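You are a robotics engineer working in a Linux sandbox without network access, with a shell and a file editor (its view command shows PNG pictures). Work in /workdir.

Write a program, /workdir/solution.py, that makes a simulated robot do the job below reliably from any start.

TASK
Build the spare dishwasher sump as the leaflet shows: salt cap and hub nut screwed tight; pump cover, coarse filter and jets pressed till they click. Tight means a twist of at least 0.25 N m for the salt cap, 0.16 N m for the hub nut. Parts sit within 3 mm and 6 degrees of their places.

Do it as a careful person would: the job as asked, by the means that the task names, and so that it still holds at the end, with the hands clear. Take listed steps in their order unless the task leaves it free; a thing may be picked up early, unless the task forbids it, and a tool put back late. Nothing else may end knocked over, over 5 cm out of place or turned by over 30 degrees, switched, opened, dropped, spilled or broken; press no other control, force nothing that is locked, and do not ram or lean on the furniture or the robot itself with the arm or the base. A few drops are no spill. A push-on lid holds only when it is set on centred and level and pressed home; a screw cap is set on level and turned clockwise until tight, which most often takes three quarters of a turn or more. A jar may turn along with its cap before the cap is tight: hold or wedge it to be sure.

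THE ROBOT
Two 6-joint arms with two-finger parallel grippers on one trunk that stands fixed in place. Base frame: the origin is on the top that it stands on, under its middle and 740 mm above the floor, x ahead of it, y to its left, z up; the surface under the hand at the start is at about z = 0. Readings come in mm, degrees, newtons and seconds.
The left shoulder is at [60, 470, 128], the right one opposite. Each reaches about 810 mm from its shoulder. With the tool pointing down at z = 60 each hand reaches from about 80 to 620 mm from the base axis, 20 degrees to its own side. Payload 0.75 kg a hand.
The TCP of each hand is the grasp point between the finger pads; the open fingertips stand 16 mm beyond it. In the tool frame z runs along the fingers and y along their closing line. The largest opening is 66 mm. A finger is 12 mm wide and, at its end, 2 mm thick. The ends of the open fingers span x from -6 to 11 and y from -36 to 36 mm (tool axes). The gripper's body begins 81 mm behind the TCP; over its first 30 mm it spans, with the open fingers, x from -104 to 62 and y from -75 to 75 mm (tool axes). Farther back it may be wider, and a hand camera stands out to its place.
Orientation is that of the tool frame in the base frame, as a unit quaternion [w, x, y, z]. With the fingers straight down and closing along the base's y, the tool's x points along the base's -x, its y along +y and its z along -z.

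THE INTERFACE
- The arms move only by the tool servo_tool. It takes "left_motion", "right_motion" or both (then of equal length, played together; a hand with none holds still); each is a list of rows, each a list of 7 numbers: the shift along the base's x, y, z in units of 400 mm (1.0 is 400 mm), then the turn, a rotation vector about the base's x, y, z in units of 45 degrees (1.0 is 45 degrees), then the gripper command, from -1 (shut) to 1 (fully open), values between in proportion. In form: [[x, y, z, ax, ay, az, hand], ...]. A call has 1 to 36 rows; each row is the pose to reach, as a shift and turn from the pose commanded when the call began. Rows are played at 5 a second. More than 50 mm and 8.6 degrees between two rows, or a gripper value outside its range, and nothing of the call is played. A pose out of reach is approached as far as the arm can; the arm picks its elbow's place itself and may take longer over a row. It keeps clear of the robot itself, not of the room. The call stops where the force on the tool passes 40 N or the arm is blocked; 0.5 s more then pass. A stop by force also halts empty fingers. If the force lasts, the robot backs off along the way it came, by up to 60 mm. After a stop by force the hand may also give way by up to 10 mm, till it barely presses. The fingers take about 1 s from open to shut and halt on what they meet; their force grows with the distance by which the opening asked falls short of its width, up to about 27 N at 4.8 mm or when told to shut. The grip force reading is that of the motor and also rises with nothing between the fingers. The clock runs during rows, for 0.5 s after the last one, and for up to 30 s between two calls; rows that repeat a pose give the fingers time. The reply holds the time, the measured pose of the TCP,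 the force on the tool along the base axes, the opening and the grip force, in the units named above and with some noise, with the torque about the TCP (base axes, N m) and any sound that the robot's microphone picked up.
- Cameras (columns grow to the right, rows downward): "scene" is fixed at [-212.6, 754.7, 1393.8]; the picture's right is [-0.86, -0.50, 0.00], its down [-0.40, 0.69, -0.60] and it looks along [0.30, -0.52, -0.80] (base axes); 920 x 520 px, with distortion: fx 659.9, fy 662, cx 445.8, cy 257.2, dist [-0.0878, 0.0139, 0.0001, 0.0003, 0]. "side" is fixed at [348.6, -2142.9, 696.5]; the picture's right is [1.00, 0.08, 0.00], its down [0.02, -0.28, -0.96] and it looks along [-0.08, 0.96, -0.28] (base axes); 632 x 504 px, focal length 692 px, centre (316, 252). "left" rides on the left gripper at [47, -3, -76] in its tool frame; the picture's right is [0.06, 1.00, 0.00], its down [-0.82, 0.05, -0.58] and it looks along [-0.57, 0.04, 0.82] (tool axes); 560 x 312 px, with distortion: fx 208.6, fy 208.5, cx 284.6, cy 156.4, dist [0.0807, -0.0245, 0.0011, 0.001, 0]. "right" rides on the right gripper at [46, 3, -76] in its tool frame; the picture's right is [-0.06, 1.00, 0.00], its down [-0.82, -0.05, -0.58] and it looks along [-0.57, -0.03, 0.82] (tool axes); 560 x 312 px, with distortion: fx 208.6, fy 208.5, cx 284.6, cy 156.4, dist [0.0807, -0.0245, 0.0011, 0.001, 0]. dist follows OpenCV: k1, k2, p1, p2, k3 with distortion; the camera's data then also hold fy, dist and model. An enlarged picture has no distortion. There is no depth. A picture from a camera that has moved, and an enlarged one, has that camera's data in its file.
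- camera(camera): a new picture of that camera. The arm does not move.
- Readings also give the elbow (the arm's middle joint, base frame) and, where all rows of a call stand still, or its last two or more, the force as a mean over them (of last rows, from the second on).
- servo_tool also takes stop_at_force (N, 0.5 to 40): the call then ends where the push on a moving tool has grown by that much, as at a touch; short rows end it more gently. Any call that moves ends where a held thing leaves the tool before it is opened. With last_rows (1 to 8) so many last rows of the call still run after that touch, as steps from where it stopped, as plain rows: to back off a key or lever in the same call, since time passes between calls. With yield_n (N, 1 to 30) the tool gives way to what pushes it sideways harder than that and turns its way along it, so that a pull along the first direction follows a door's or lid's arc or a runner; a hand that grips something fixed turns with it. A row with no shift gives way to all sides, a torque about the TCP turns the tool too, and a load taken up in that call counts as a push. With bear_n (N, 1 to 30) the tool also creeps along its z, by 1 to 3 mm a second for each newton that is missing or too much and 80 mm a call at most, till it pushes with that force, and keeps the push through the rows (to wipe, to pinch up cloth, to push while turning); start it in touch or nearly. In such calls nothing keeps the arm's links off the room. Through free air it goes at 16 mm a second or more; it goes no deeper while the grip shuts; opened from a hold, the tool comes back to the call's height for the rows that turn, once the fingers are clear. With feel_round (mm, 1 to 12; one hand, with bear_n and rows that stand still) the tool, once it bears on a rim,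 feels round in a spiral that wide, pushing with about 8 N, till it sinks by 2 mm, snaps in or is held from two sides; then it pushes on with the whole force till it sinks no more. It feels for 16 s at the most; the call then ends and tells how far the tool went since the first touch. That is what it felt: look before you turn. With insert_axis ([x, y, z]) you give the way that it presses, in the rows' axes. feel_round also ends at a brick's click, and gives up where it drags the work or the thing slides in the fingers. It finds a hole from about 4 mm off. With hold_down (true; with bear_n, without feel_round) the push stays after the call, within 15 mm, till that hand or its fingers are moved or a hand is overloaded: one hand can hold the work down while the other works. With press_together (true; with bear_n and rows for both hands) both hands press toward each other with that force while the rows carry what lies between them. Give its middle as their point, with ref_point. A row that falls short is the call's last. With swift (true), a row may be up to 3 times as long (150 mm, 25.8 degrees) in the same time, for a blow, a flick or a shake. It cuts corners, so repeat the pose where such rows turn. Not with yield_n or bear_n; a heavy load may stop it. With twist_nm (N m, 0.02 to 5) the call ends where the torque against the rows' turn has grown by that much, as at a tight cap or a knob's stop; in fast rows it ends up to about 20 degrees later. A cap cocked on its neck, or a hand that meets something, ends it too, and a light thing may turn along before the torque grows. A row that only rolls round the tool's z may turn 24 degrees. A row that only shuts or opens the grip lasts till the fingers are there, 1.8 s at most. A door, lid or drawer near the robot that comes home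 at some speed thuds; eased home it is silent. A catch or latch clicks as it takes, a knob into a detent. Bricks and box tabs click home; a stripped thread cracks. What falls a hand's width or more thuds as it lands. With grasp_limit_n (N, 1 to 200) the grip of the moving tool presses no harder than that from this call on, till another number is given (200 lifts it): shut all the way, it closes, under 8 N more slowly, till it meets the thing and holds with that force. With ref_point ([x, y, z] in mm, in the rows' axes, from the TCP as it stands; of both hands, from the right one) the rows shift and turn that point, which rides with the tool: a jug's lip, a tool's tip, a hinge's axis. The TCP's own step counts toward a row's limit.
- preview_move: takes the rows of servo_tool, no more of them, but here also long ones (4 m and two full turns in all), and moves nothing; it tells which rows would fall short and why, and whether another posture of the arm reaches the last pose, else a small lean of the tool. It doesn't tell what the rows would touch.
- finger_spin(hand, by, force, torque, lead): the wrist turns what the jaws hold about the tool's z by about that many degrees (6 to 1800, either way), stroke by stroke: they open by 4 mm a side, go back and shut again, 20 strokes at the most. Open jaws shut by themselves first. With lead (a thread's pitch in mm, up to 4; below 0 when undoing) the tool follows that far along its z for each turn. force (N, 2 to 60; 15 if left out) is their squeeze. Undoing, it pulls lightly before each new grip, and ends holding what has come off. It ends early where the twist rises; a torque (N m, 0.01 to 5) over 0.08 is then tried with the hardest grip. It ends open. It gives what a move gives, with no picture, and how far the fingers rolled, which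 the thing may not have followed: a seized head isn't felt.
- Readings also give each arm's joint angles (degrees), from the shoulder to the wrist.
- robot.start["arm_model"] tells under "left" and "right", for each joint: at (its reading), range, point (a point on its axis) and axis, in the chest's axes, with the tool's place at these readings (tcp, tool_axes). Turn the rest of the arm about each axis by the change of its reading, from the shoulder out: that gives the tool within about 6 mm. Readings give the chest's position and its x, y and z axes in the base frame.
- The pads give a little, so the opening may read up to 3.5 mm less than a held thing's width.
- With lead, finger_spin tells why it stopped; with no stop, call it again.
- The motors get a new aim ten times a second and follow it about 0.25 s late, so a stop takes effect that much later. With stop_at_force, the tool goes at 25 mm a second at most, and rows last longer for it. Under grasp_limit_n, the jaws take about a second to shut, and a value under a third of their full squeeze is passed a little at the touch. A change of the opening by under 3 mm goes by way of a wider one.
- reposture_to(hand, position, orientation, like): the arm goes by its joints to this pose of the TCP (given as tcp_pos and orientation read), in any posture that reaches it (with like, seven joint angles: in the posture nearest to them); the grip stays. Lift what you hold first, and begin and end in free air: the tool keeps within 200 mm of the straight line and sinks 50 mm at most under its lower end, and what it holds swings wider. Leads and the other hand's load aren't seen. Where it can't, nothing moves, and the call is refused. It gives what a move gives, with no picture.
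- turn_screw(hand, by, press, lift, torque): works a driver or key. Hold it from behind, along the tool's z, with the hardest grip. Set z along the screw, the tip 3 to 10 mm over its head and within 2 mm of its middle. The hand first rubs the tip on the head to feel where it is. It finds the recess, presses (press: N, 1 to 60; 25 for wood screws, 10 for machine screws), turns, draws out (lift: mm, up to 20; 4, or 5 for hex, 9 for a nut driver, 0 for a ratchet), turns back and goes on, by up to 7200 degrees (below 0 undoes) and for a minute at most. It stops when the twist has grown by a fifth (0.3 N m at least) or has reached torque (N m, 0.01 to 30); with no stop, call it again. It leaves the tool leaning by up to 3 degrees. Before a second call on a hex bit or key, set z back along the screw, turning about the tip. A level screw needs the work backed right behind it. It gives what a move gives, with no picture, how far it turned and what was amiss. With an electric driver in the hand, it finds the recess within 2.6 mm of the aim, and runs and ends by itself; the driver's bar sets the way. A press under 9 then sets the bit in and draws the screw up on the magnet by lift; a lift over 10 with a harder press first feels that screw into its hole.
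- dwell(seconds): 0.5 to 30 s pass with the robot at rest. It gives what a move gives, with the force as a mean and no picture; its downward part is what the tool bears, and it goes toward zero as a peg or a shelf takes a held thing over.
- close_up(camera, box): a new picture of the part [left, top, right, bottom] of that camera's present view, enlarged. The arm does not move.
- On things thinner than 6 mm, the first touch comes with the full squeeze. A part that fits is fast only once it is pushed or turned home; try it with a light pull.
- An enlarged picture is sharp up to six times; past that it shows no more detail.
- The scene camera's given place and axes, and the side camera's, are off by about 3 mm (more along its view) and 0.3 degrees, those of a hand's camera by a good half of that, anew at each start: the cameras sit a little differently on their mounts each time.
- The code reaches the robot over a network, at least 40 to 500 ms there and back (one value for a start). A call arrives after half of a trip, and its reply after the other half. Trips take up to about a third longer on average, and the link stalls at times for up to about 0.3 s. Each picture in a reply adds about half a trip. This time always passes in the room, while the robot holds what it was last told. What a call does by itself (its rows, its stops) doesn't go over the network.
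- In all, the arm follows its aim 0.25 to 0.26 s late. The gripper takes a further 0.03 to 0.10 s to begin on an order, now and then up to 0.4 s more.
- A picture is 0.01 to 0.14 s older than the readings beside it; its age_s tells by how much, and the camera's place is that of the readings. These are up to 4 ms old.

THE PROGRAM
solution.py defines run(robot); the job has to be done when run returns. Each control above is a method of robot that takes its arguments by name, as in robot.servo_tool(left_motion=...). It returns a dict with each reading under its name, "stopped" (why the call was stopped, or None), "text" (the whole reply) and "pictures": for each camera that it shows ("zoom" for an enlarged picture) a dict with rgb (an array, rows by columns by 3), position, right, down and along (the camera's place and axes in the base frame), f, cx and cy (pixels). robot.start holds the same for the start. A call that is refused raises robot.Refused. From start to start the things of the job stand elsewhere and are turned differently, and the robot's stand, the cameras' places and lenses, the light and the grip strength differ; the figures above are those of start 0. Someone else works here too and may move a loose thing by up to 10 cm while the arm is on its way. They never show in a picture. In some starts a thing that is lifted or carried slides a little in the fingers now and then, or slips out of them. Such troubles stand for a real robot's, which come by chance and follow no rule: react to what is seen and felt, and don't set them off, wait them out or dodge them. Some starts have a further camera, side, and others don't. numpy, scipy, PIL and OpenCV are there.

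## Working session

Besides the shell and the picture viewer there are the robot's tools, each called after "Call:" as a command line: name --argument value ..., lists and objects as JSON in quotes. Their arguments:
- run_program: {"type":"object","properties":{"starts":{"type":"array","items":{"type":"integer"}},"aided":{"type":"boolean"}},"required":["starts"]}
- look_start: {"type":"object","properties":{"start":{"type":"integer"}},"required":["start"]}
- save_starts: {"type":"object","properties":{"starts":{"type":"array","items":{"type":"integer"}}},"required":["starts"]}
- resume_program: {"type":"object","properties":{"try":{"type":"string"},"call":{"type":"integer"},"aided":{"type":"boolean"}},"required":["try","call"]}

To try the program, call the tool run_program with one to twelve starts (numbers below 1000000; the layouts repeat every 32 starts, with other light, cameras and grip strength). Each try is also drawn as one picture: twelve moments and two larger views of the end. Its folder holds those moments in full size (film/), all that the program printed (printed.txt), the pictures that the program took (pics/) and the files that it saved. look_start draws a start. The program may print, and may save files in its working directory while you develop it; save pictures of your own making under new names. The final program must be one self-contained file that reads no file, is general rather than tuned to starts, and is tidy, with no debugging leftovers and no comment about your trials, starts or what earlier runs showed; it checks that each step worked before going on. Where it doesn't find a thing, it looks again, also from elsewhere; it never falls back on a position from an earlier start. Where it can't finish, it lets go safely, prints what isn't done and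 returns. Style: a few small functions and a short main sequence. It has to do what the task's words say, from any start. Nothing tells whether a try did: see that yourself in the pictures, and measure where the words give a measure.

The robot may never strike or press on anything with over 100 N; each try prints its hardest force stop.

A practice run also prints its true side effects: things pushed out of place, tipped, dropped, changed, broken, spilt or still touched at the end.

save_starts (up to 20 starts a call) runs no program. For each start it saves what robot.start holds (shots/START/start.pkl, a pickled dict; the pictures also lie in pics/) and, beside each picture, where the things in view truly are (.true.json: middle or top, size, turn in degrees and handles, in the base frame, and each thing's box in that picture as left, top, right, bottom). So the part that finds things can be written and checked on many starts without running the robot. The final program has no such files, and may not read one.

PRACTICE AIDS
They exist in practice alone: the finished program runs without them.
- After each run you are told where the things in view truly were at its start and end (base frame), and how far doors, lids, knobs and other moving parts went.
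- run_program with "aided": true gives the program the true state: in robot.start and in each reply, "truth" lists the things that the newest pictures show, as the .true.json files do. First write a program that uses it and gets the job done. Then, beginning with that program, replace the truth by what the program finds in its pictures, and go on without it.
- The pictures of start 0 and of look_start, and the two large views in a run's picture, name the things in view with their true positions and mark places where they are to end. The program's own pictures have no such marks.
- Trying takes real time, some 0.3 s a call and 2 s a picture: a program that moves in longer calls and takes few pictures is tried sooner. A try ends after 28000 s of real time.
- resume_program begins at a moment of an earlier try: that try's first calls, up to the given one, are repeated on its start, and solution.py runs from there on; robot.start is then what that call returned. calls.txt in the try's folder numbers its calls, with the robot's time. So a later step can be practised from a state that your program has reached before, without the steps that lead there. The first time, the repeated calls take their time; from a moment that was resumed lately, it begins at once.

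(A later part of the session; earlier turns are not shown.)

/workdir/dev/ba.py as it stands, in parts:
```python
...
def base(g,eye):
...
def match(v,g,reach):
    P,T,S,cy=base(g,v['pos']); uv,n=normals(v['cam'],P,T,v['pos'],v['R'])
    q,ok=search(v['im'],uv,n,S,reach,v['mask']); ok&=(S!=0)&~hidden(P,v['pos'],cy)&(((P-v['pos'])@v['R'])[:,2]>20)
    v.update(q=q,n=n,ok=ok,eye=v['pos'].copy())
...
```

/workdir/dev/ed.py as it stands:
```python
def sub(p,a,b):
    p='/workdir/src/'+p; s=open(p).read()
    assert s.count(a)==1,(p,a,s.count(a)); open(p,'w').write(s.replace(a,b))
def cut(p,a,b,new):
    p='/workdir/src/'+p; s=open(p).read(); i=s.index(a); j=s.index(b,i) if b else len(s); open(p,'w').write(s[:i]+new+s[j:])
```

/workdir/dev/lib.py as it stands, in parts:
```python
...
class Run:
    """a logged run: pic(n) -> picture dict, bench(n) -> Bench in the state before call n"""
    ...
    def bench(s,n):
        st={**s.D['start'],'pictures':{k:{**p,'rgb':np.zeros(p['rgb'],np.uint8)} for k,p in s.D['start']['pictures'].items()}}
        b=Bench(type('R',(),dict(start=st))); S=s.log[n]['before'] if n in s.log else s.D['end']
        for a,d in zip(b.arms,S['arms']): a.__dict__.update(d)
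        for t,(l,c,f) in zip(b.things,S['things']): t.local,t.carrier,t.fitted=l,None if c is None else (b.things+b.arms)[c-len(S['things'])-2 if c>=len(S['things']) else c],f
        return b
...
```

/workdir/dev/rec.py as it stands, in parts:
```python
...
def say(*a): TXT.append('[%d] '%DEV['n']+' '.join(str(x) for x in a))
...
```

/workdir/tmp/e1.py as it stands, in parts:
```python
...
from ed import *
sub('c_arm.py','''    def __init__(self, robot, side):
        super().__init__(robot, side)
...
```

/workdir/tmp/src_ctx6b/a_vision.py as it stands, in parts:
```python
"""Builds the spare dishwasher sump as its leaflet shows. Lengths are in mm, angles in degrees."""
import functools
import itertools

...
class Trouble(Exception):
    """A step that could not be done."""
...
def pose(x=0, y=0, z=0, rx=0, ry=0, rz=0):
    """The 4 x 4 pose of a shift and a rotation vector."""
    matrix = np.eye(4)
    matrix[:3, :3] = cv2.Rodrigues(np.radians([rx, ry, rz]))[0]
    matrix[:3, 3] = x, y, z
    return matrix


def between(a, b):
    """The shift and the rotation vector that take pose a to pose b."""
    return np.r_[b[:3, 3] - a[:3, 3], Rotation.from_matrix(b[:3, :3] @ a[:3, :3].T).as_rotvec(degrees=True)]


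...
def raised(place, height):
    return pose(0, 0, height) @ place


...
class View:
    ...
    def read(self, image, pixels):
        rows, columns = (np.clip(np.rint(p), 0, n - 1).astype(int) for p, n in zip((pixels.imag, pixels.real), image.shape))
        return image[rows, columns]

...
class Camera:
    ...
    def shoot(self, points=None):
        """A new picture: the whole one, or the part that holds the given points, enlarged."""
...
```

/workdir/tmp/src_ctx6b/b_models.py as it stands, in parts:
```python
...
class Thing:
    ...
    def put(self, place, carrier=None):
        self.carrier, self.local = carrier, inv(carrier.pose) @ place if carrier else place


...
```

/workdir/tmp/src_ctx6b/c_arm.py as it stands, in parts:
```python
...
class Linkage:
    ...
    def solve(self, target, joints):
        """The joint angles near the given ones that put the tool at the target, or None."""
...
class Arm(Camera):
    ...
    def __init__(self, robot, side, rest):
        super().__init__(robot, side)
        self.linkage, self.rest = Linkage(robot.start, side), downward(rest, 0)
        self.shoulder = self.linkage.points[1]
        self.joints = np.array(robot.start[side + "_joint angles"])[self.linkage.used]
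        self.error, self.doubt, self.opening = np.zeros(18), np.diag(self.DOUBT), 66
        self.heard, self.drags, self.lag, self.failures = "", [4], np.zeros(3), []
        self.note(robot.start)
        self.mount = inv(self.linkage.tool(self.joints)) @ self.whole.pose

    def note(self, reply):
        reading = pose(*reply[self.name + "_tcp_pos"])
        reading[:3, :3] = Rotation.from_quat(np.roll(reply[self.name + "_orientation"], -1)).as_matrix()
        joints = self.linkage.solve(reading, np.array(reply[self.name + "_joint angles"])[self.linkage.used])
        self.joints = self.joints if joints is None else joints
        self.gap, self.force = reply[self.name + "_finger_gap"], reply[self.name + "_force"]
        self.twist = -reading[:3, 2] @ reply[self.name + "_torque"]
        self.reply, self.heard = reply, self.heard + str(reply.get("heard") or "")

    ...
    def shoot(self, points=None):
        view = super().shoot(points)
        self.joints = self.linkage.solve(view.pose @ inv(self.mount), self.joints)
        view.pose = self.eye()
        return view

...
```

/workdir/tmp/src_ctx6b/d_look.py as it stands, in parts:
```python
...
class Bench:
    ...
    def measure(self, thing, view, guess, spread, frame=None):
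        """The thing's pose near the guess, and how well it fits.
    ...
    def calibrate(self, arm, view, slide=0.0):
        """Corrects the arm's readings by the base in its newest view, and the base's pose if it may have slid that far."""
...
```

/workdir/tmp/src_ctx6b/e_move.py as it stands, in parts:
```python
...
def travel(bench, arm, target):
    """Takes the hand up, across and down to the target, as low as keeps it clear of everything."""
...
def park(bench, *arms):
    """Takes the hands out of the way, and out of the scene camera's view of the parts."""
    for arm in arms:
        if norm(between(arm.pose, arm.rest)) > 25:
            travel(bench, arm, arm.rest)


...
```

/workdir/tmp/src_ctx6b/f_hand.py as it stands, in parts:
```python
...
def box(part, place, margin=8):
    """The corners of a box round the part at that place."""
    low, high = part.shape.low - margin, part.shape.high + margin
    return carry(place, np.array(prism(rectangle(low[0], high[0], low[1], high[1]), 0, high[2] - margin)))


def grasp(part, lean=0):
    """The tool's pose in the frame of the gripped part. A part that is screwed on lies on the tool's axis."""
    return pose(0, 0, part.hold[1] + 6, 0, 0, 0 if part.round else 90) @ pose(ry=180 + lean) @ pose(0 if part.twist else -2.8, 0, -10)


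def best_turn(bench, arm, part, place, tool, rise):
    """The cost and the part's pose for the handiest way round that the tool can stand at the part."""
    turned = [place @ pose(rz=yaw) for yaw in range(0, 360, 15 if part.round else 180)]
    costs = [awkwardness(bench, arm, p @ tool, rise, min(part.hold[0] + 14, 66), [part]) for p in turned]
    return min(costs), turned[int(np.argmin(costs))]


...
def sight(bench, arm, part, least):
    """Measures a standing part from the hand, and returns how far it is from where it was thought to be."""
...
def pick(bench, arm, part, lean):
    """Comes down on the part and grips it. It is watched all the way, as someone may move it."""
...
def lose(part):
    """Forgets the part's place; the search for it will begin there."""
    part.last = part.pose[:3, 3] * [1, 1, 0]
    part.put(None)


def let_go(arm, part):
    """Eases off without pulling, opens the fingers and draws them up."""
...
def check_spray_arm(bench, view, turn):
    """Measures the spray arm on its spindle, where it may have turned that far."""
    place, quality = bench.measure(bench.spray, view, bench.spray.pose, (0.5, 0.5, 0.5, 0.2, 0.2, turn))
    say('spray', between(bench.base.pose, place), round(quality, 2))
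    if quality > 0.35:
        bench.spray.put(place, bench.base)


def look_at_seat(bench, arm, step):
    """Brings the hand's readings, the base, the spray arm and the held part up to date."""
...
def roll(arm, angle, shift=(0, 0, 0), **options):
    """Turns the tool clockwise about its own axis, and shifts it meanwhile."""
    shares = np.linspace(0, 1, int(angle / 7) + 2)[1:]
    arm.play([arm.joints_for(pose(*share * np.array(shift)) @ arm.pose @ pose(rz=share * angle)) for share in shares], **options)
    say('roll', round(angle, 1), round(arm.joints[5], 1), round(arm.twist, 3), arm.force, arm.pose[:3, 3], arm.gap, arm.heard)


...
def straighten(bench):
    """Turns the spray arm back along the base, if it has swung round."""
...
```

```bash
cd /workdir && cat src/f_hand.py
```

```text
# ---------------------------------------------------------------- picking a part up

def box(part, place, margin=8):
    """The corners of a box round the part at that place."""
    low, high = part.shape.low - margin, part.shape.high + margin
    return carry(place, np.array(prism(rectangle(low[0], high[0], low[1], high[1]), 0, high[2] - margin)))


def grasp(part, lean=0):
    """The tool's pose in the frame of the gripped part. A part that is screwed on lies on the tool's axis."""
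    return pose(0, 0, part.hold[1] + 6, 0, 0, 0 if part.round else 90) @ pose(ry=180 + lean) @ pose(0 if part.twist else -2.8, 0, -10)


def best_turn(bench, arm, part, place, tool, rise):
    """The cost and the part's pose for the handiest way round that the tool can stand at the part."""
    turned = [place @ pose(rz=yaw) for yaw in range(0, 360, 15 if part.round else 180)]
    costs = [awkwardness(bench, arm, p @ tool, rise, min(part.hold[0] + 14, 66), [part]) for p in turned]
    return min(costs), turned[int(np.argmin(costs))]


def seat_cost(bench, arm, part, seat, tool, rise):
    """The cost of bringing the part to a seat. A part that is screwed on must also be in reach with the tool upright."""
    return max(best_turn(bench, arm, part, seat, way, rise)[0] for way in ([tool, grasp(part)] if part.twist else [tool]))


def plan(bench, part, seat, rise):
    """The cost, the arm and the lean for taking the part to a seat in one go."""
    options = []
    for lean in 0, 12, -12, 24, -24:
        for arm in bench.arms:
            cost = best_turn(bench, arm, part, part.pose, grasp(part, lean), 60)[0] + abs(lean) / (1 if part.twist else 3)
            if cost < np.inf:
                options.append((cost + seat_cost(bench, arm, part, seat, grasp(part, lean), rise), arm, lean))
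        if options and min(option[0] for option in options) < 18 + abs(lean):
            break
    return min(options, key=lambda option: option[0], default=(np.inf, None, 0))


def holds(arm, part):
    return arm.opening == 0 and abs(arm.gap - part.hold[0] + 1.3) < 2.5


def grip_part(arm, part):
    """Shuts the fingers on the part, which then rides on the hand."""
    arm.grip(0, grasp_limit_n=200)
    if not holds(arm, part):
        raise Trouble(f"the {part.name} is not in the fingers")
    part.put(part.pose, arm)
    part.local[1, 3] = 0


def sight(bench, arm, part, least):
    """Measures a standing part from the hand, and returns how far it is from where it was thought to be."""
    view, before = arm.shoot(box(part, part.pose, 16)), part.pose
    place, quality = bench.measure(part, view, before, (*((1, 1, 4) if part.carrier else (4, 4, 0.5)), 0, 0, 0 if part.round else 2))
    colour = coloured(part, view, inv(view.pose) @ place, np.median(view.rgb, (0, 1)))
    say('look%d' % (least * 100), part.name, between(part.pose, place), round(quality, 2), round(colour, 2))
    if quality < least or colour < 0.4 < least:
        part.misses.append(before)
        lose(part)
        raise Trouble(f"the {part.name} is not where it was")
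    part.put(place if part.carrier else raised(place, (before - place)[2, 3]), part.carrier)
    return norm((place - before)[:2, 3])


def pick(bench, arm, part, lean):
    """Comes down on the part and grips it. It is watched all the way, as someone may move it."""
    tool, over = grasp(part, lean), part.shape.high[2] - part.hold[1]
    part.put(best_turn(bench, arm, part, part.pose, tool, 60)[1], part.carrier)
    park(bench, *(other for other in bench.arms if other is not arm))
    arm.failures.append(part.pose @ tool)
    arm.grip(66)
    travel(bench, arm, raised(part.pose @ tool, 55))
    if part.carrier:
        bench.calibrate(arm, arm.shoot(), 1.5)
    sight(bench, arm, part, 0.43)
    arm.grip(part.hold[0] + 14)
    arm.go(raised(part.pose @ tool, over + 15))
    if sight(bench, arm, part, 0.36) > 5:
        raise Trouble(f"the {part.name} has moved")
    lower(arm, part.pose @ tool, over - 4)
    if sight(bench, arm, part, 0.33) > 3 or (arm.pose - part.pose @ tool)[2, 3] > 3:
        raise Trouble(f"the fingers did not get round the {part.name}")
    grip_part(arm, part)
    arm.failures.pop()


def lose(part):
    """Forgets the part's place; the search for it will begin there."""
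    part.last = part.pose[:3, 3] * [1, 1, 0]
    part.put(None)


def let_go(arm, part):
    """Eases off without pulling, opens the fingers and draws them up."""
    for _ in range(10):
        if arm.push > 7:
            arm.go(raised(arm.pose, 2))
    arm.grip(arm.gap + 10)
    lift(arm, 50, 10)


def set_down(bench, arm, part):
    """Stands the held part on the freest spot of the table that both hands reach."""
    spots = [pose(x, y) for x in (175, 195, 215) for y in range(-80, 81, 20)]
    spot = max(spots, key=lambda p: min(50, *(clearance(part.shape, p, other) for other in bench.others(part, *bench.arms))) - abs(p[1, 3]) / 8)
    target = best_turn(bench, arm, part, spot, inv(part.local), 30)[1] @ inv(part.local)
    travel(bench, arm, raised(target, 25))
    check_hold(bench, arm, part, arm.shoot(box(part, part.pose)))
    lower(arm, pose(*spot[:2, 3], -10, rz=between(spot, part.pose)[5]) @ inv(part.local), 22)
    part.put(pose(*part.pose[:2, 3], rz=between(spot, part.pose)[5]))
    let_go(arm, part)


def fetch(bench, step):
    """Returns an arm that holds the part and can take it to its seat. If need be, the other arm passes it on."""
    part = step.part
    for _ in range(3):
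        if part.carrier in bench.arms:
            if seat_cost(bench, part.carrier, part, step.seat, inv(part.local), step.rise) < 200:
                return part.carrier
            set_down(bench, part.carrier, part)
        if part.pose is None:
            find(bench, part)
        cost, arm, lean = plan(bench, part, step.seat, step.rise)
        if cost > 80 and (relay := plan(bench, part, pose(195, 0), 30))[0] + 70 < cost:
            cost, arm, lean = relay
        if cost == np.inf:
            break
        say('PLAN', part.name, round(cost, 1), arm.name, lean)
        pick(bench, arm, part, lean)
        lift(arm, 35)
    raise Trouble(f"no hand can take the {part.name} to its seat")


# ---------------------------------------------------------------- fitting a part

def check_hold(bench, arm, part, view):
    """Measures how the part lies in the fingers, where it may have slid."""
    if not holds(arm, part):
        raise Trouble(f"the {part.name} has slipped out")
    fits = [bench.measure(part, view, part.pose, spread, arm.pose) for spread in ((1.5, 0.4, 1, 0.4, 1, 0.4), (4, 0.5, 4, 0.5, 6, 1))]
    place, quality = fits[1] if fits[1][1] > fits[0][1] + 0.07 else fits[0]
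    say('hold', part.name, arm.gap, between(part.local, inv(arm.pose) @ place), [round(float(f[1]), 2) for f in fits])
    part.put(place, arm)


def check_spray_arm(bench, view, turn):
    """Measures the spray arm on its spindle, where it may have turned that far."""
    place, quality = bench.measure(bench.spray, view, bench.spray.pose, (0.5, 0.5, 0.5, 0.2, 0.2, turn))
    say('spray', between(bench.base.pose, place), round(quality, 2))
    if quality > 0.35:
        bench.spray.put(place, bench.base)


def look_at_seat(bench, arm, step):
    """Brings the hand's readings, the base, the spray arm and the held part up to date."""
    part, view = step.part, arm.shoot()
    if not bench.calibrate(arm, view, 1.5) and not bench.calibrate(arm, view, 6):
        find_base(bench)
        raise Trouble("the base was not where it had been")
    if step.carrier is bench.spray:
        check_spray_arm(bench, view, 3)
    view = arm.shoot(np.vstack([box(part, part.pose), box(part, raised(step.seat, step.lead))]))
    if step.carrier is bench.spray:
        check_spray_arm(bench, view, 0.5)
    else:
        bench.calibrate(arm, view, 0.3)
    check_hold(bench, arm, part, view)


def insert(bench, arm, step):
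    """Brings the held part over its seat, lines it up by sight and lets it down until it sits, or has clicked."""
    def entered():
        return (part.pose - step.seat)[2, 3] < step.lead - max(2.5, step.lead / 5)

    def home():
        return "snap" in arm.heard if step.clicks else entered() if part.twist else (part.pose - step.seat)[2, 3] < 2.5

    part = step.part
    turn = inv(step.seat) @ best_turn(bench, arm, part, step.seat, inv(part.local), step.rise)[1]
    travel(bench, arm, raised(step.seat @ turn @ inv(part.local), step.rise))
    look_at_seat(bench, arm, step)
    below = raised(step.seat @ turn @ inv(part.local), -15)
    lower(arm, below, step.lead + 12.5)
    if not home() and not entered():
        say('RIM', part.name, between(step.seat @ turn, part.pose), arm.push)
        arm.play([arm.joints] * 2, bear_n=8, feel_round=4)
        say('felt', between(step.seat @ turn, part.pose), arm.push, arm.reply['text'][-300:])
    if not home() and entered():
        say('HARDER', part.name, between(step.seat @ turn, part.pose), arm.push)
        lower(arm, below, 99, force=22 if step.clicks else 10)
    say('seated', part.name, between(step.seat @ turn, part.pose), round(arm.push, 1), arm.heard)
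    if not home() or not holds(arm, part):
        raise Trouble(f"the {part.name} did not go home")


def roll(arm, angle, shift=(0, 0, 0), **options):
    """Turns the tool clockwise about its own axis, and shifts it meanwhile."""
    shares = np.linspace(0, 1, int(angle / 7) + 2)[1:]
    arm.play([arm.joints_for(pose(*share * np.array(shift)) @ arm.pose @ pose(rz=share * angle)) for share in shares], **options)
    say('roll', round(angle, 1), round(arm.joints[5], 1), round(arm.twist, 3), arm.force, arm.pose[:3, 3], arm.gap, arm.heard)


def regrip(bench, arm, step):
    """Lets go of a part on its thread, turns the hand back and grips the part again, right on its axis."""
    part = step.part
    part.put(raised(step.seat, (part.pose - step.seat)[2, 3]), bench.base)
    arm.grip(part.hold[0] + 12)
    turn = between(part.pose, arm.tool(np.r_[arm.joints[:5], -155]) @ inv(grasp(part)))[5]
    arm.go(part.pose @ pose(rz=turn) @ grasp(part))
    view = arm.shoot()
    bench.calibrate(arm, view, 1.5)
    place, quality = bench.measure(part, view, part.pose, (0.4, 0.4, 2, 0.3, 0.3, 0))
    part.put(raised(step.seat, max(0, (place - step.seat)[2, 3])) @ pose(rz=turn), bench.base)
    for _ in range(5):
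        if norm(between(arm.pose, part.pose @ grasp(part)) * [1, 1, 0.25, 0.5, 0.5, 0.1]) > 0.7:
            arm.go(part.pose @ grasp(part))
    say('regrip', between(part.pose @ grasp(part), arm.pose), 'height', round((place - step.seat)[2, 3], 1), round(quality, 2))
    grip_part(arm, part)


def screw(bench, arm, step):
    """Turns the part clockwise until it withstands well over its twist.

    The long strokes are made with a light grip, which slips before the thread is harmed, and draw the base back to where
    it stood, as it slides easily. The last degrees are made one by one.
    """
    part, anchor, degrees, twists = step.part, step.seat, 0, []
    for _ in range(70):
        if arm.joints[5] > (160 if degrees else 135) or norm(part.local[:2, 3]) > 2 or norm(part.local[:2, 2]) > 0.05:
            regrip(bench, arm, step)
        if degrees:
            roll(arm, 1, grasp_limit_n=200)
            twists.append(arm.twist - part.twist)
            degrees -= arm.twist < 0.7 * part.twist
            if twists[-1] > 0.4 * part.twist + 0.08 or len(twists) > 15 and np.median(twists[-10:]) > 0.08:
                return
        else:
            angle, back = min(160, 158 - arm.joints[5]), np.clip((anchor - arm.pose)[:2, 3] / 2, -2, 2)
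            roll(arm, angle, (*back, -angle / 144 - (arm.push < 2)), grasp_limit_n=10, twist_nm=0.13)
            degrees = 12 if arm.reply["stopped"] or arm.twist > 0.16 else 0
        if "crack" in arm.heard:
            break
    raise Trouble(f"the {part.name} does not get tight")


def confirm(bench, arm, step):
    """Checks by sight that the part sits in its seat."""
    part, view = step.part, arm.shoot()
    bench.calibrate(arm, view, 1.5)
    if step.carrier is bench.spray:
        check_spray_arm(bench, view, 2)
    view = arm.shoot(box(part, part.pose))
    place, quality = bench.measure(part, view, part.pose, (0.7, 0.7, 3, 2, 2, 0 if part.round else 2))
    miss = between(part.pose, place)
    say('check', part.name, miss, round(quality, 2), arm.heard, 'base', between(np.eye(4), bench.base.pose)[[0, 1, 5]])
    if quality < 0.35 or miss[2] > 3.5 or norm(miss[3:5]) > 6 or "pop" in arm.heard:
        part.put(raised(part.pose, max(0, miss[2])), step.carrier)
        raise Trouble(f"the {part.name} does not sit right")


def straighten(bench):
    """Turns the spray arm back along the base, if it has swung round."""
    arm, spray = bench.arms[0], bench.spray
    for _ in range(3):
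        tool = best_turn(bench, arm, spray, spray.pose, grasp(spray), 60)[1] @ grasp(spray)
        travel(bench, arm, raised(tool, 70))
        view = arm.shoot()
        bench.calibrate(arm, view, 1.5)
        check_spray_arm(bench, view, 5)
        if abs((between(bench.base.pose, spray.pose)[5] + 90) % 180 - 90) < 2:
            return
        pick(bench, arm, spray, 0)
        for _ in range(2):
            swing = (between(bench.base.pose, spray.pose)[5] + 90) % 180 - 90
            arm.play([arm.joints_for(arm.pose @ pose(rz=a)) for a in np.linspace(0, swing, 16)[1:]])
        spray.put(spray.pose, bench.base)
        let_go(arm, spray)
    raise Trouble("the spray arm does not lie along the base")
```

```bash
cd /workdir && cat dev/ed.py dev/lib.py && ls runs | tail -15 && grep -h "^\[[0-9]*\] spray" runs/0{18,19,20}_*/say.txt | awk '{print $NF}' | sort -n | awk '{a[NR]=$1} END{print NR, a[1],a[5],a[10],a[20],a[25],a[30],a[40],a[int(NR/4)],a[int(NR/2)]}'; grep -H "^\[[0-9]*\] spray" runs/0{18,19,20}_*/say.txt | awk '$NF<0.42' | grep -v start104 | head -20
```

```text
def sub(p,a,b):
    p='/workdir/src/'+p; s=open(p).read()
    assert s.count(a)==1,(p,a,s.count(a)); open(p,'w').write(s.replace(a,b))
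def cut(p,a,b,new):
    p='/workdir/src/'+p; s=open(p).read(); i=s.index(a); j=s.index(b,i) if b else len(s); open(p,'w').write(s[:i]+new+s[j:])
import sys,glob,pickle,json,time
sys.path.insert(0,'/workdir/dev')
for f in sorted(glob.glob('/workdir/src/[a-y]_*.py')): exec(compile(open(f).read(),f,'exec'))
np.set_printoptions(suppress=True,linewidth=200,precision=2)
def reading_pose(r,side):
    T=pose(*r[side+'_tcp_pos']); T[:3,:3]=Rotation.from_quat(np.roll(r[side+'_orientation'],-1)).as_matrix(); return T
def truth(s): return json.load(open(f'/workdir/shots/{s%32}/pics/000_scene.true.json'))['things']
def base_truth(s):
    t=truth(s)[0]; return pose(*t['centre'][:2],0,0,0,t['yaw']+90)@pose(1,0,0)
def overlay(view,items,k=2,crop=None):
    im=cv2.resize(np.clip(view.rgb[...,::-1],0,255).astype(np.uint8),None,fx=k,fy=k,interpolation=cv2.INTER_CUBIC)
    for o,T in items:
        for p in (view.trace(o,T)[0]+.5+.5j)*k:
            if abs(p)<1e4: cv2.circle(im,(int(p.real*16),int(p.imag*16)),14,(255,0,255),-1,cv2.LINE_AA,4)
    return im
def sheet(ims,fn,cols=3):
    h,w=max(i.shape[0] for i in ims),max(i.shape[1] for i in ims)
    ims=[cv2.copyMakeBorder(i,0,h-i.shape[0],0,w-i.shape[1],0) for i in ims]; ims+=[ims[0]*0]*(-len(ims)%cols)
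    cv2.imwrite(fn,np.vstack([np.hstack(ims[i:i+cols]) for i in range(0,len(ims),cols)]))
class Run:
    """a logged run: pic(n) -> picture dict, bench(n) -> Bench in the state before call n"""
    def __init__(s,prefix):
        s.dir=sorted(glob.glob(f'/workdir/runs/{prefix}*'))[0]; s.D=pickle.load(open(s.dir+'/log.pkl','rb')); s.log={l['n']:l for l in s.D['log']}
        F=sorted((f for f in glob.glob(s.dir+'/pics/*.png') if not f.split('/')[-1].startswith('000_')),key=lambda f:int(f.split('/')[-1].split('_')[0]))
        N=[l['n'] for l in s.D['log'] if l['name'] in('camera','close_up')]
        s.files=dict(zip(N[::-1],F[::-1]))
    def pic(s,n):
        p=json.load(open(s.files[n][:-3]+'json')); p['rgb']=cv2.imread(s.files[n])[...,::-1]; return p
    def bench(s,n):
        st={**s.D['start'],'pictures':{k:{**p,'rgb':np.zeros(p['rgb'],np.uint8)} for k,p in s.D['start']['pictures'].items()}}
        b=Bench(type('R',(),dict(start=st))); S=s.log[n]['before'] if n in s.log else s.D['end']
        for a,d in zip(b.arms,S['arms']): a.__dict__.update(d)
        for t,(l,c,f) in zip(b.things,S['things']): t.local,t.carrier,t.fitted=l,None if c is None else (b.things+b.arms)[c-len(S['things'])-2 if c>=len(S['things']) else c],f
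        return b
    def view(s,n,after=False):
        b=s.bench(n+after); v=View(s.pic(n)); a=next((a for a in b.arms if a.name==s.log[n]['kw']['camera']),None)
        if a: a.joints=a.linkage.solve(v.pose@inv(a.mount),a.joints); v.pose=a.eye()
        return b,a,v
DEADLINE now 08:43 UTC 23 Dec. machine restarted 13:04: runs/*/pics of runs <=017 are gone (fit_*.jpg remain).
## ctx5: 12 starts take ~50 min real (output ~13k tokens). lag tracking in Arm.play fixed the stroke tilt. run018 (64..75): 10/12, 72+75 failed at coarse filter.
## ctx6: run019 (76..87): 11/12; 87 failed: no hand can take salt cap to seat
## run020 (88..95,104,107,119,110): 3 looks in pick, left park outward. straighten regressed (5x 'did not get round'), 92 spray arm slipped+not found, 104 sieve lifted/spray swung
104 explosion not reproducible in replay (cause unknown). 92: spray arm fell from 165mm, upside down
019_start86
019_start87
020_start104
020_start107
020_start110
020_start119
020_start88
020_start89
020_start90
020_start91
020_start92
020_start93
020_start94
020_start95
021_start104
630 -0.03 0 0 0 0.05 0.08 0.26 0.53 0.62
runs/018_start64/say.txt:[850] spray [-0.17  1.19 91.53 -0.14 -0.04 -3.06] 0.32
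runs/018_start64/say.txt:[851] spray [ 0.49  0.94 91.42 -0.18 -0.03 -2.68] 0.4
runs/018_start65/say.txt:[900] spray [ 0.13 -0.43 90.85  0.03  0.06 -1.48] 0.26
runs/018_start66/say.txt:[855] spray [ 0.16 -0.2  91.4  -0.02  0.04  1.11] 0.39
runs/018_start67/say.txt:[979] spray [-0.01 -0.19 90.03  0.19 -0.12  0.11] 0.33
runs/018_start67/say.txt:[980] spray [ 0.55  0.7  90.17  0.16 -0.09 -2.89] 0.19
runs/018_start68/say.txt:[969] spray [-0.26 -0.26 90.79  0.07 -0.05  0.64] 0.39
runs/018_start69/say.txt:[835] spray [ 0.04  1.25 90.88 -0.04 -0.1   0.4 ] 0.37
runs/018_start69/say.txt:[903] spray [ 0.1  -1.64 89.26  0.01 -0.11 -0.87] 0.38
runs/018_start70/say.txt:[994] spray [-0.64 -0.07 91.1  -0.12 -0.11  1.48] 0
runs/018_start70/say.txt:[1035] spray [-0.14 -0.31 90.64 -0.22 -0.09  2.31] 0.31
runs/018_start71/say.txt:[835] spray [ 0.88  0.65 90.14  0.3   0.05  1.09] 0.24
runs/018_start71/say.txt:[836] spray [ 0.84  0.88 90.28  0.31  0.07  0.73] 0.35
runs/018_start71/say.txt:[876] spray [ 0.78 -0.02 89.75  0.23  0.06 -0.21] 0
runs/018_start71/say.txt:[912] spray [ 1.08 -0.45 89.49  0.14  0.03  1.4 ] 0.29
runs/018_start73/say.txt:[956] spray [-1.22  0.18 89.86  0.04 -0.07 -0.65] 0
runs/018_start74/say.txt:[950] spray [ 1.06  1.12 91.27 -0.03 -0.07 -0.6 ] 0.38
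runs/019_start76/say.txt:[887] spray [-0.01 -0.68 89.97 -0.09 -0.07  2.24] 0.41
runs/019_start77/say.txt:[827] spray [-0.95 -0.92 92.5  -0.1  -0.04 -1.73] 0
runs/019_start77/say.txt:[860] spray [-0.48  0.31 90.55 -0.28 -0.1  -1.41] 0
```

```bash
cd /workdir && tail -25 runs/020_start104/say.txt | cut -c1-200; cat > tmp/t.py <<'E'
exec(open('/workdir/dev/lib.py').read())
R=Run('020_start104'); L=R.D['log']
for l in L[-5:]:
    if l['name']=='servo_tool':
        b=R.bench(l['n']); a=b.arms[0]
        print(l['n'],l['stack'][-4:],a.joints,a.pose[:3,3],len(l['kw'].get('right_motion',[])),np.array(l['kw']['right_motion'][-1])*[400,400,400,45,45,45,1],l['r']['right_tcp_pos'],l['r']['right_joint angles'],l['r']['stopped'])
print(a.error)
print([(l['n'],l['stack'][-3:]) for l in L if l['kw'].get('camera')=='scene'])
E
python3 tmp/t.py
```

```text
[1209] HARDER blue jet [ -0.37  -0.04 -15.68  -0.2    0.14   0.2 ] -0.9649999999999999
[1209] seated blue jet [ -0.37  -0.04 -15.68  -0.2    0.14   0.2 ] -1.0 
[1209] TROUBLE the blue jet did not go home
[1214] hold blue jet 14.0 [-0.26  0.16  0.58 -0.12  1.58  0.  ] [0.45, 0.46]
[1230] GAVE UP the blue jet could not be fitted
[1231] Traceback (most recent call last):
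  File "solution.py", line 1197, in run
    try: test(b)
         ~~~~^^^
  File "solution.py", line 1204, in test
    def test(b): build(b)
                 ~~~~~^^^
  File "solution.py", line 1149, in build
    park(bench, *bench.arms)
    ~~~~^^^^^^^^^^^^^^^^^^^^
  File "solution.py", line 691, in park
    travel(bench, arm, arm.rest)
    ~~~~~~^^^^^^^^^^^^^^^^^^^^^^
  File "solution.py", line 682, in travel
    arm.go(stop)
    ~~~~~~^^^^^^
  File "solution.py", line 485, in go
    raise Trouble(f"the {self.name} hand was stopped on its way to {target[:3, 3].round()}")
<run_path>.Trouble: the right hand was stopped on its way to [175.  -3. 270.]

1227 ['set_down', 'lower', 'go', 'play'] [75.62 33.25 81.74  0.25 64.43  2.55] [175.38   1.5   18.66] 2 [ 0.01  0.01 -3.   -0.   -0.   -0.01 -1.  ] [180.5, 3.2, 20.0] [75.6, 33.2, 0.0, 81.8, 0.2, 64.4, 2.6] None
1228 ['set_down', 'let_go', 'go', 'play'] [75.66 33.23 81.77  0.17 64.33  2.62] [175.38   1.71  18.66] 2 [-0.01 -0.01  2.    0.    0.    0.   -1.  ] [180.6, 3.3, 20.0] [75.6, 33.2, 0.0, 81.8, 0.2, 64.4, 2.6] None
1229 ['set_down', 'let_go', 'grip', 'play'] [75.65 33.25 81.73  0.17 64.35  2.62] [175.48   1.81  18.66] 2 [ 0.    0.    0.    0.    0.    0.   -0.27] [180.7, 3.3, 18.2] [75.6, 33.4, 0.0, 81.8, 0.3, 64.3, 2.4] None
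1230 ['let_go', 'lift', 'go', 'play'] [75.58 33.52 81.63  0.34 64.36  2.48] [175.58   1.79  16.85] 7 [-0.23 -0.26 50.07  0.01  0.04  0.11 -0.27] [179.7, -1.5, 50.8] [75.5, 31.3, 0.0, 78.8, 0.3, 71.3, 2.5] None
1231 ['park', 'travel', 'go', 'play'] [75.56 31.26 78.88  0.3  71.16  2.5 ] [174.77  -2.85  49.34] 8 [ -0.3   -1.62 220.62  -0.01  -0.05   0.69  -0.27] [181.9, 4.4, 286.4] [75.5, 41.0, 0.0, 14.2, 0.4, 124.3, 2.5] None
[-6.57 -2.29  0.93 -0.04  0.01 -0.17  0.21  0.13  0.26 -0.91 -0.96 -1.65  0.    0.82  0.5  -0.14  0.17  0.08]
[(6, ['find_base', 'overviews', 'shoot']), (7, ['find_base', 'overviews', 'shoot']), (8, ['find_base', 'overviews', 'shoot'])]
```

```bash
cd /workdir && cp -r src tmp/src_ctx7a && cat > tmp/e.py <<'E'
exec(open('/workdir/dev/ed.py').read())
sub('a_vision.py','import functools\n','import contextlib\nimport functools\n')
sub('c_arm.py','''        joints = self.linkage.solve(reading, np.array(reply[self.name + "_joint angles"])[self.linkage.used])
        self.joints = self.joints if joints is None else joints
''','''        self.joints = np.array(reply[self.name + "_joint angles"])[self.linkage.used]
        self.match(reading)
''')
sub('c_arm.py','''    def note(self, reply):
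''','''    def match(self, reading):
        """Refines the joint readings by that of the tool's pose, which is finer."""
        joints = self.linkage.solve(reading, self.joints)
        self.joints = self.joints if joints is None else joints

    def note(self, reply):
''')
sub('c_arm.py','''        self.joints = self.linkage.solve(view.pose @ inv(self.mount), self.joints)
''','''        self.match(view.pose @ inv(self.mount))
''')
sub('c_arm.py','''        self.joints = np.array(robot.start[side + "_joint angles"])[self.linkage.used]
        self.error,''','''        self.error,''')
cut('f_hand.py','def sight(','def pick(','''def sight(bench, arm, part, least):
    """Measures a standing part from the hand, and returns how far it is from where it was thought to be."""
    view, before = arm.shoot(box(part, part.pose, 16)), part.pose
    shifts = (1, 1, 0.5 if part.fitted else 4) if part.carrier else (4, 4, 0.5)
    place, quality = bench.measure(part, view, before, (*shifts, 0, 0, 0 if part.round else 2))
    say('look%d' % (least * 100), part.name, between(part.pose, place), round(quality, 2))
    if quality > least:
        part.put(place if part.carrier else raised(place, (before - place)[2, 3]), part.carrier)
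    elif not part.fitted:
        part.misses.append(before)
        lose(part)
        raise Trouble(f"the {part.name} is not where it was")
    return norm((part.pose - before)[:2, 3])


''')
cut('f_hand.py','def check_spray_arm(','def look_at_seat(','''def check_spray_arm(bench, view, turn):
    """Measures the spray arm on its spindle, where it may have turned that far. Returns whether it was seen."""
    place, quality = bench.measure(bench.spray, view, bench.spray.pose, (0.5, 0.5, 0.5, 0.2, 0.2, turn))
    say('spray', between(bench.base.pose, place), round(quality, 2))
    if quality > 0.35:
        bench.spray.put(place, bench.base)
    return quality > 0.35


def find_spray_arm(bench):
    """Finds from the scene camera how far the spray arm has swung round."""
    spray = bench.spray
    park(bench, *bench.arms)
    view = bench.scene.shoot(box(spray, spray.pose, 100))
    fits = [bench.measure(spray, view, spray.pose @ pose(rz=yaw), (4, 4, 0, 0, 0, 4)) for yaw in range(-90, 90, 10)]
    place = max(fits, key=lambda found: found[1])[0]
    say('swung', between(spray.pose, place), [round(float(f[1]), 2) for f in fits])
    spray.put(spray.pose @ pose(rz=between(spray.pose, place)[5]), bench.base)


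''')
cut('f_hand.py','def straighten(',None,'''def straighten(bench, step):
    """Turns the spray arm back along the base, if it has swung round."""
    def swing():
        return (between(step.seat, spray.pose)[5] + 90) % 180 - 90

    arm, spray = bench.arms[0], step.part
    for _ in range(3):
        park(bench, bench.arms[1])
        travel(bench, arm, raised(best_turn(bench, arm, spray, spray.pose, grasp(spray), 60)[1] @ grasp(spray), 70))
        view = arm.shoot()
        bench.calibrate(arm, view, 1.5)
        if not check_spray_arm(bench, view, 5):
            raise Trouble("the spray arm is not where it was")
        if abs(swing()) < 2:
            return
        pick(bench, arm, spray, 0)
        try:
            for _ in range(2):
                roll(arm, swing(), step=0.5)
        finally:
            spray.put(spray.pose, bench.base)
            let_go(arm, spray)
    raise Trouble("the spray arm does not lie along the base")
''')
E
python3 tmp/e.py; grep -n "" tests/*.py | head -5; ls tests; cat dev/mock.py | head -80
```

```text
tests/full.py:1:def test(b): build(b)
tests/over.py:1:_screw=screw
tests/over.py:2:def screw(bench,arm,step):
tests/over.py:3:    _screw(bench,arm,step)
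tests/over.py:4:    if int(abs(bench.robot.start['right_tcp_pos'][0]*10))%3==0:
full.py
over.py
plant.py
shapes.py
t1.py
t2.py
t3.py
"""kinematic mock: catches crashes; pictures are crops of the start pictures"""
import sys,pickle,os,numpy as np,cv2
sys.path.insert(0,'/workdir'); W='/workdir/tmp/mock/'+sys.argv[1]; os.makedirs(W,exist_ok=True); os.chdir(W)
import solution as S
from solution import *
class Robot:
    class Refused(Exception): pass
    def __init__(s,k):
        s.start=pickle.load(open(f'/workdir/shots/{k}/start.pkl','rb')); s.r={k:v for k,v in s.start.items()}; s.a={d:Arm(s,d,(300,0,300)) for d in('left','right')}
    def servo_tool(s,**kw):
        for d,a in s.a.items():
            if d+'_motion' in kw:
                R=np.array(kw[d+'_motion']); assert len(R)<=36; T0=a.linkage.tool(a.joints); last=T0
                for r in R:
                    T=pose(0,0,0,*r[3:6]*45)@T0; T[:3,3]=T0[:3,3]+r[:3]*400; e=between(last,T); assert norm(e[:3])<50 and norm(e[3:])<8.6,e
                    a.joints=a.linkage.solve(T,a.joints); last=T
                q=np.zeros(7); q[a.linkage.used]=a.joints
                s.r.update({'stopped':None,d+'_tcp_pos':T[:3,3],d+'_orientation':np.roll(Rotation.from_matrix(T[:3,:3]).as_quat(),1),d+'_joint angles':q,d+'_finger_gap':33*(R[-1,6]+1) if R[-1,6]>-1 else WIDTH[0]})
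        r=dict(s.r); st=[f.name for f in traceback.extract_stack()]
        if 'insert' in st and 'lower' in st:
            fr=sys._getframe()
            while fr.f_code.co_name!='insert': fr=fr.f_back
            step=fr.f_locals['step']; d=fr.f_locals['arm'].name
            if (step.part.pose-step.seat)[2,3]<(11 if step.part.twist else 3):
                r['heard']='snap'
        if 'roll' in st:
            CNT[0]+=1
            if CNT[0]%9>5: r['right_torque']=[0,0,.3 if CNT[0]%9<8 else .6]
        return r
    def finger_spin(s,**kw): return dict(s.r,text='twist')
    def camera(s,camera):
        p=dict(s.start['pictures'][camera])
        if camera in s.a: a=s.a[camera]; T=a.eye(); p.update(right=T[:3,0],down=T[:3,1],along=T[:3,2],position=T[:3,3])
        return dict(pictures={camera:p},text='')
    def close_up(s,camera,box): return dict(pictures={'zoom':s.camera(camera)['pictures'][camera]},text='')
_l=Arm.learn
Arm.learn=lambda *a:np.zeros(3)
WIDTH=[0]; _g=S.grasp
def g(part,lean=0): WIDTH[0]=part.hold[0]-1.5; return _g(part,lean)
S.grasp=g; _m=Bench.measure
Bench.measure=lambda s,t,v,g,*a:(g,.9) if sys._getframe(1).f_code.co_name!='search' else _m(s,t,v,g,*a)
import json,traceback; CNT=[0]
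TR=json.load(open(f'/workdir/shots/{sys.argv[1]}/pics/000_scene.true.json'))['things']
def srch(s,t,v):
    L=[x for x in TR if x['name'].endswith(t.name)] or [dict(centre=c,yaw=0) for c in((409,-398),(274,-352))]
    return [(.9,pose(*x['centre'][:2],0,0,0,x['yaw']+90)) for x in L]
Bench.search=srch
S.DEV['draw']=False; S.coloured=lambda *a:1
S.run(Robot(int(sys.argv[1]))); print(open('say.txt').read()[-2500:])
```

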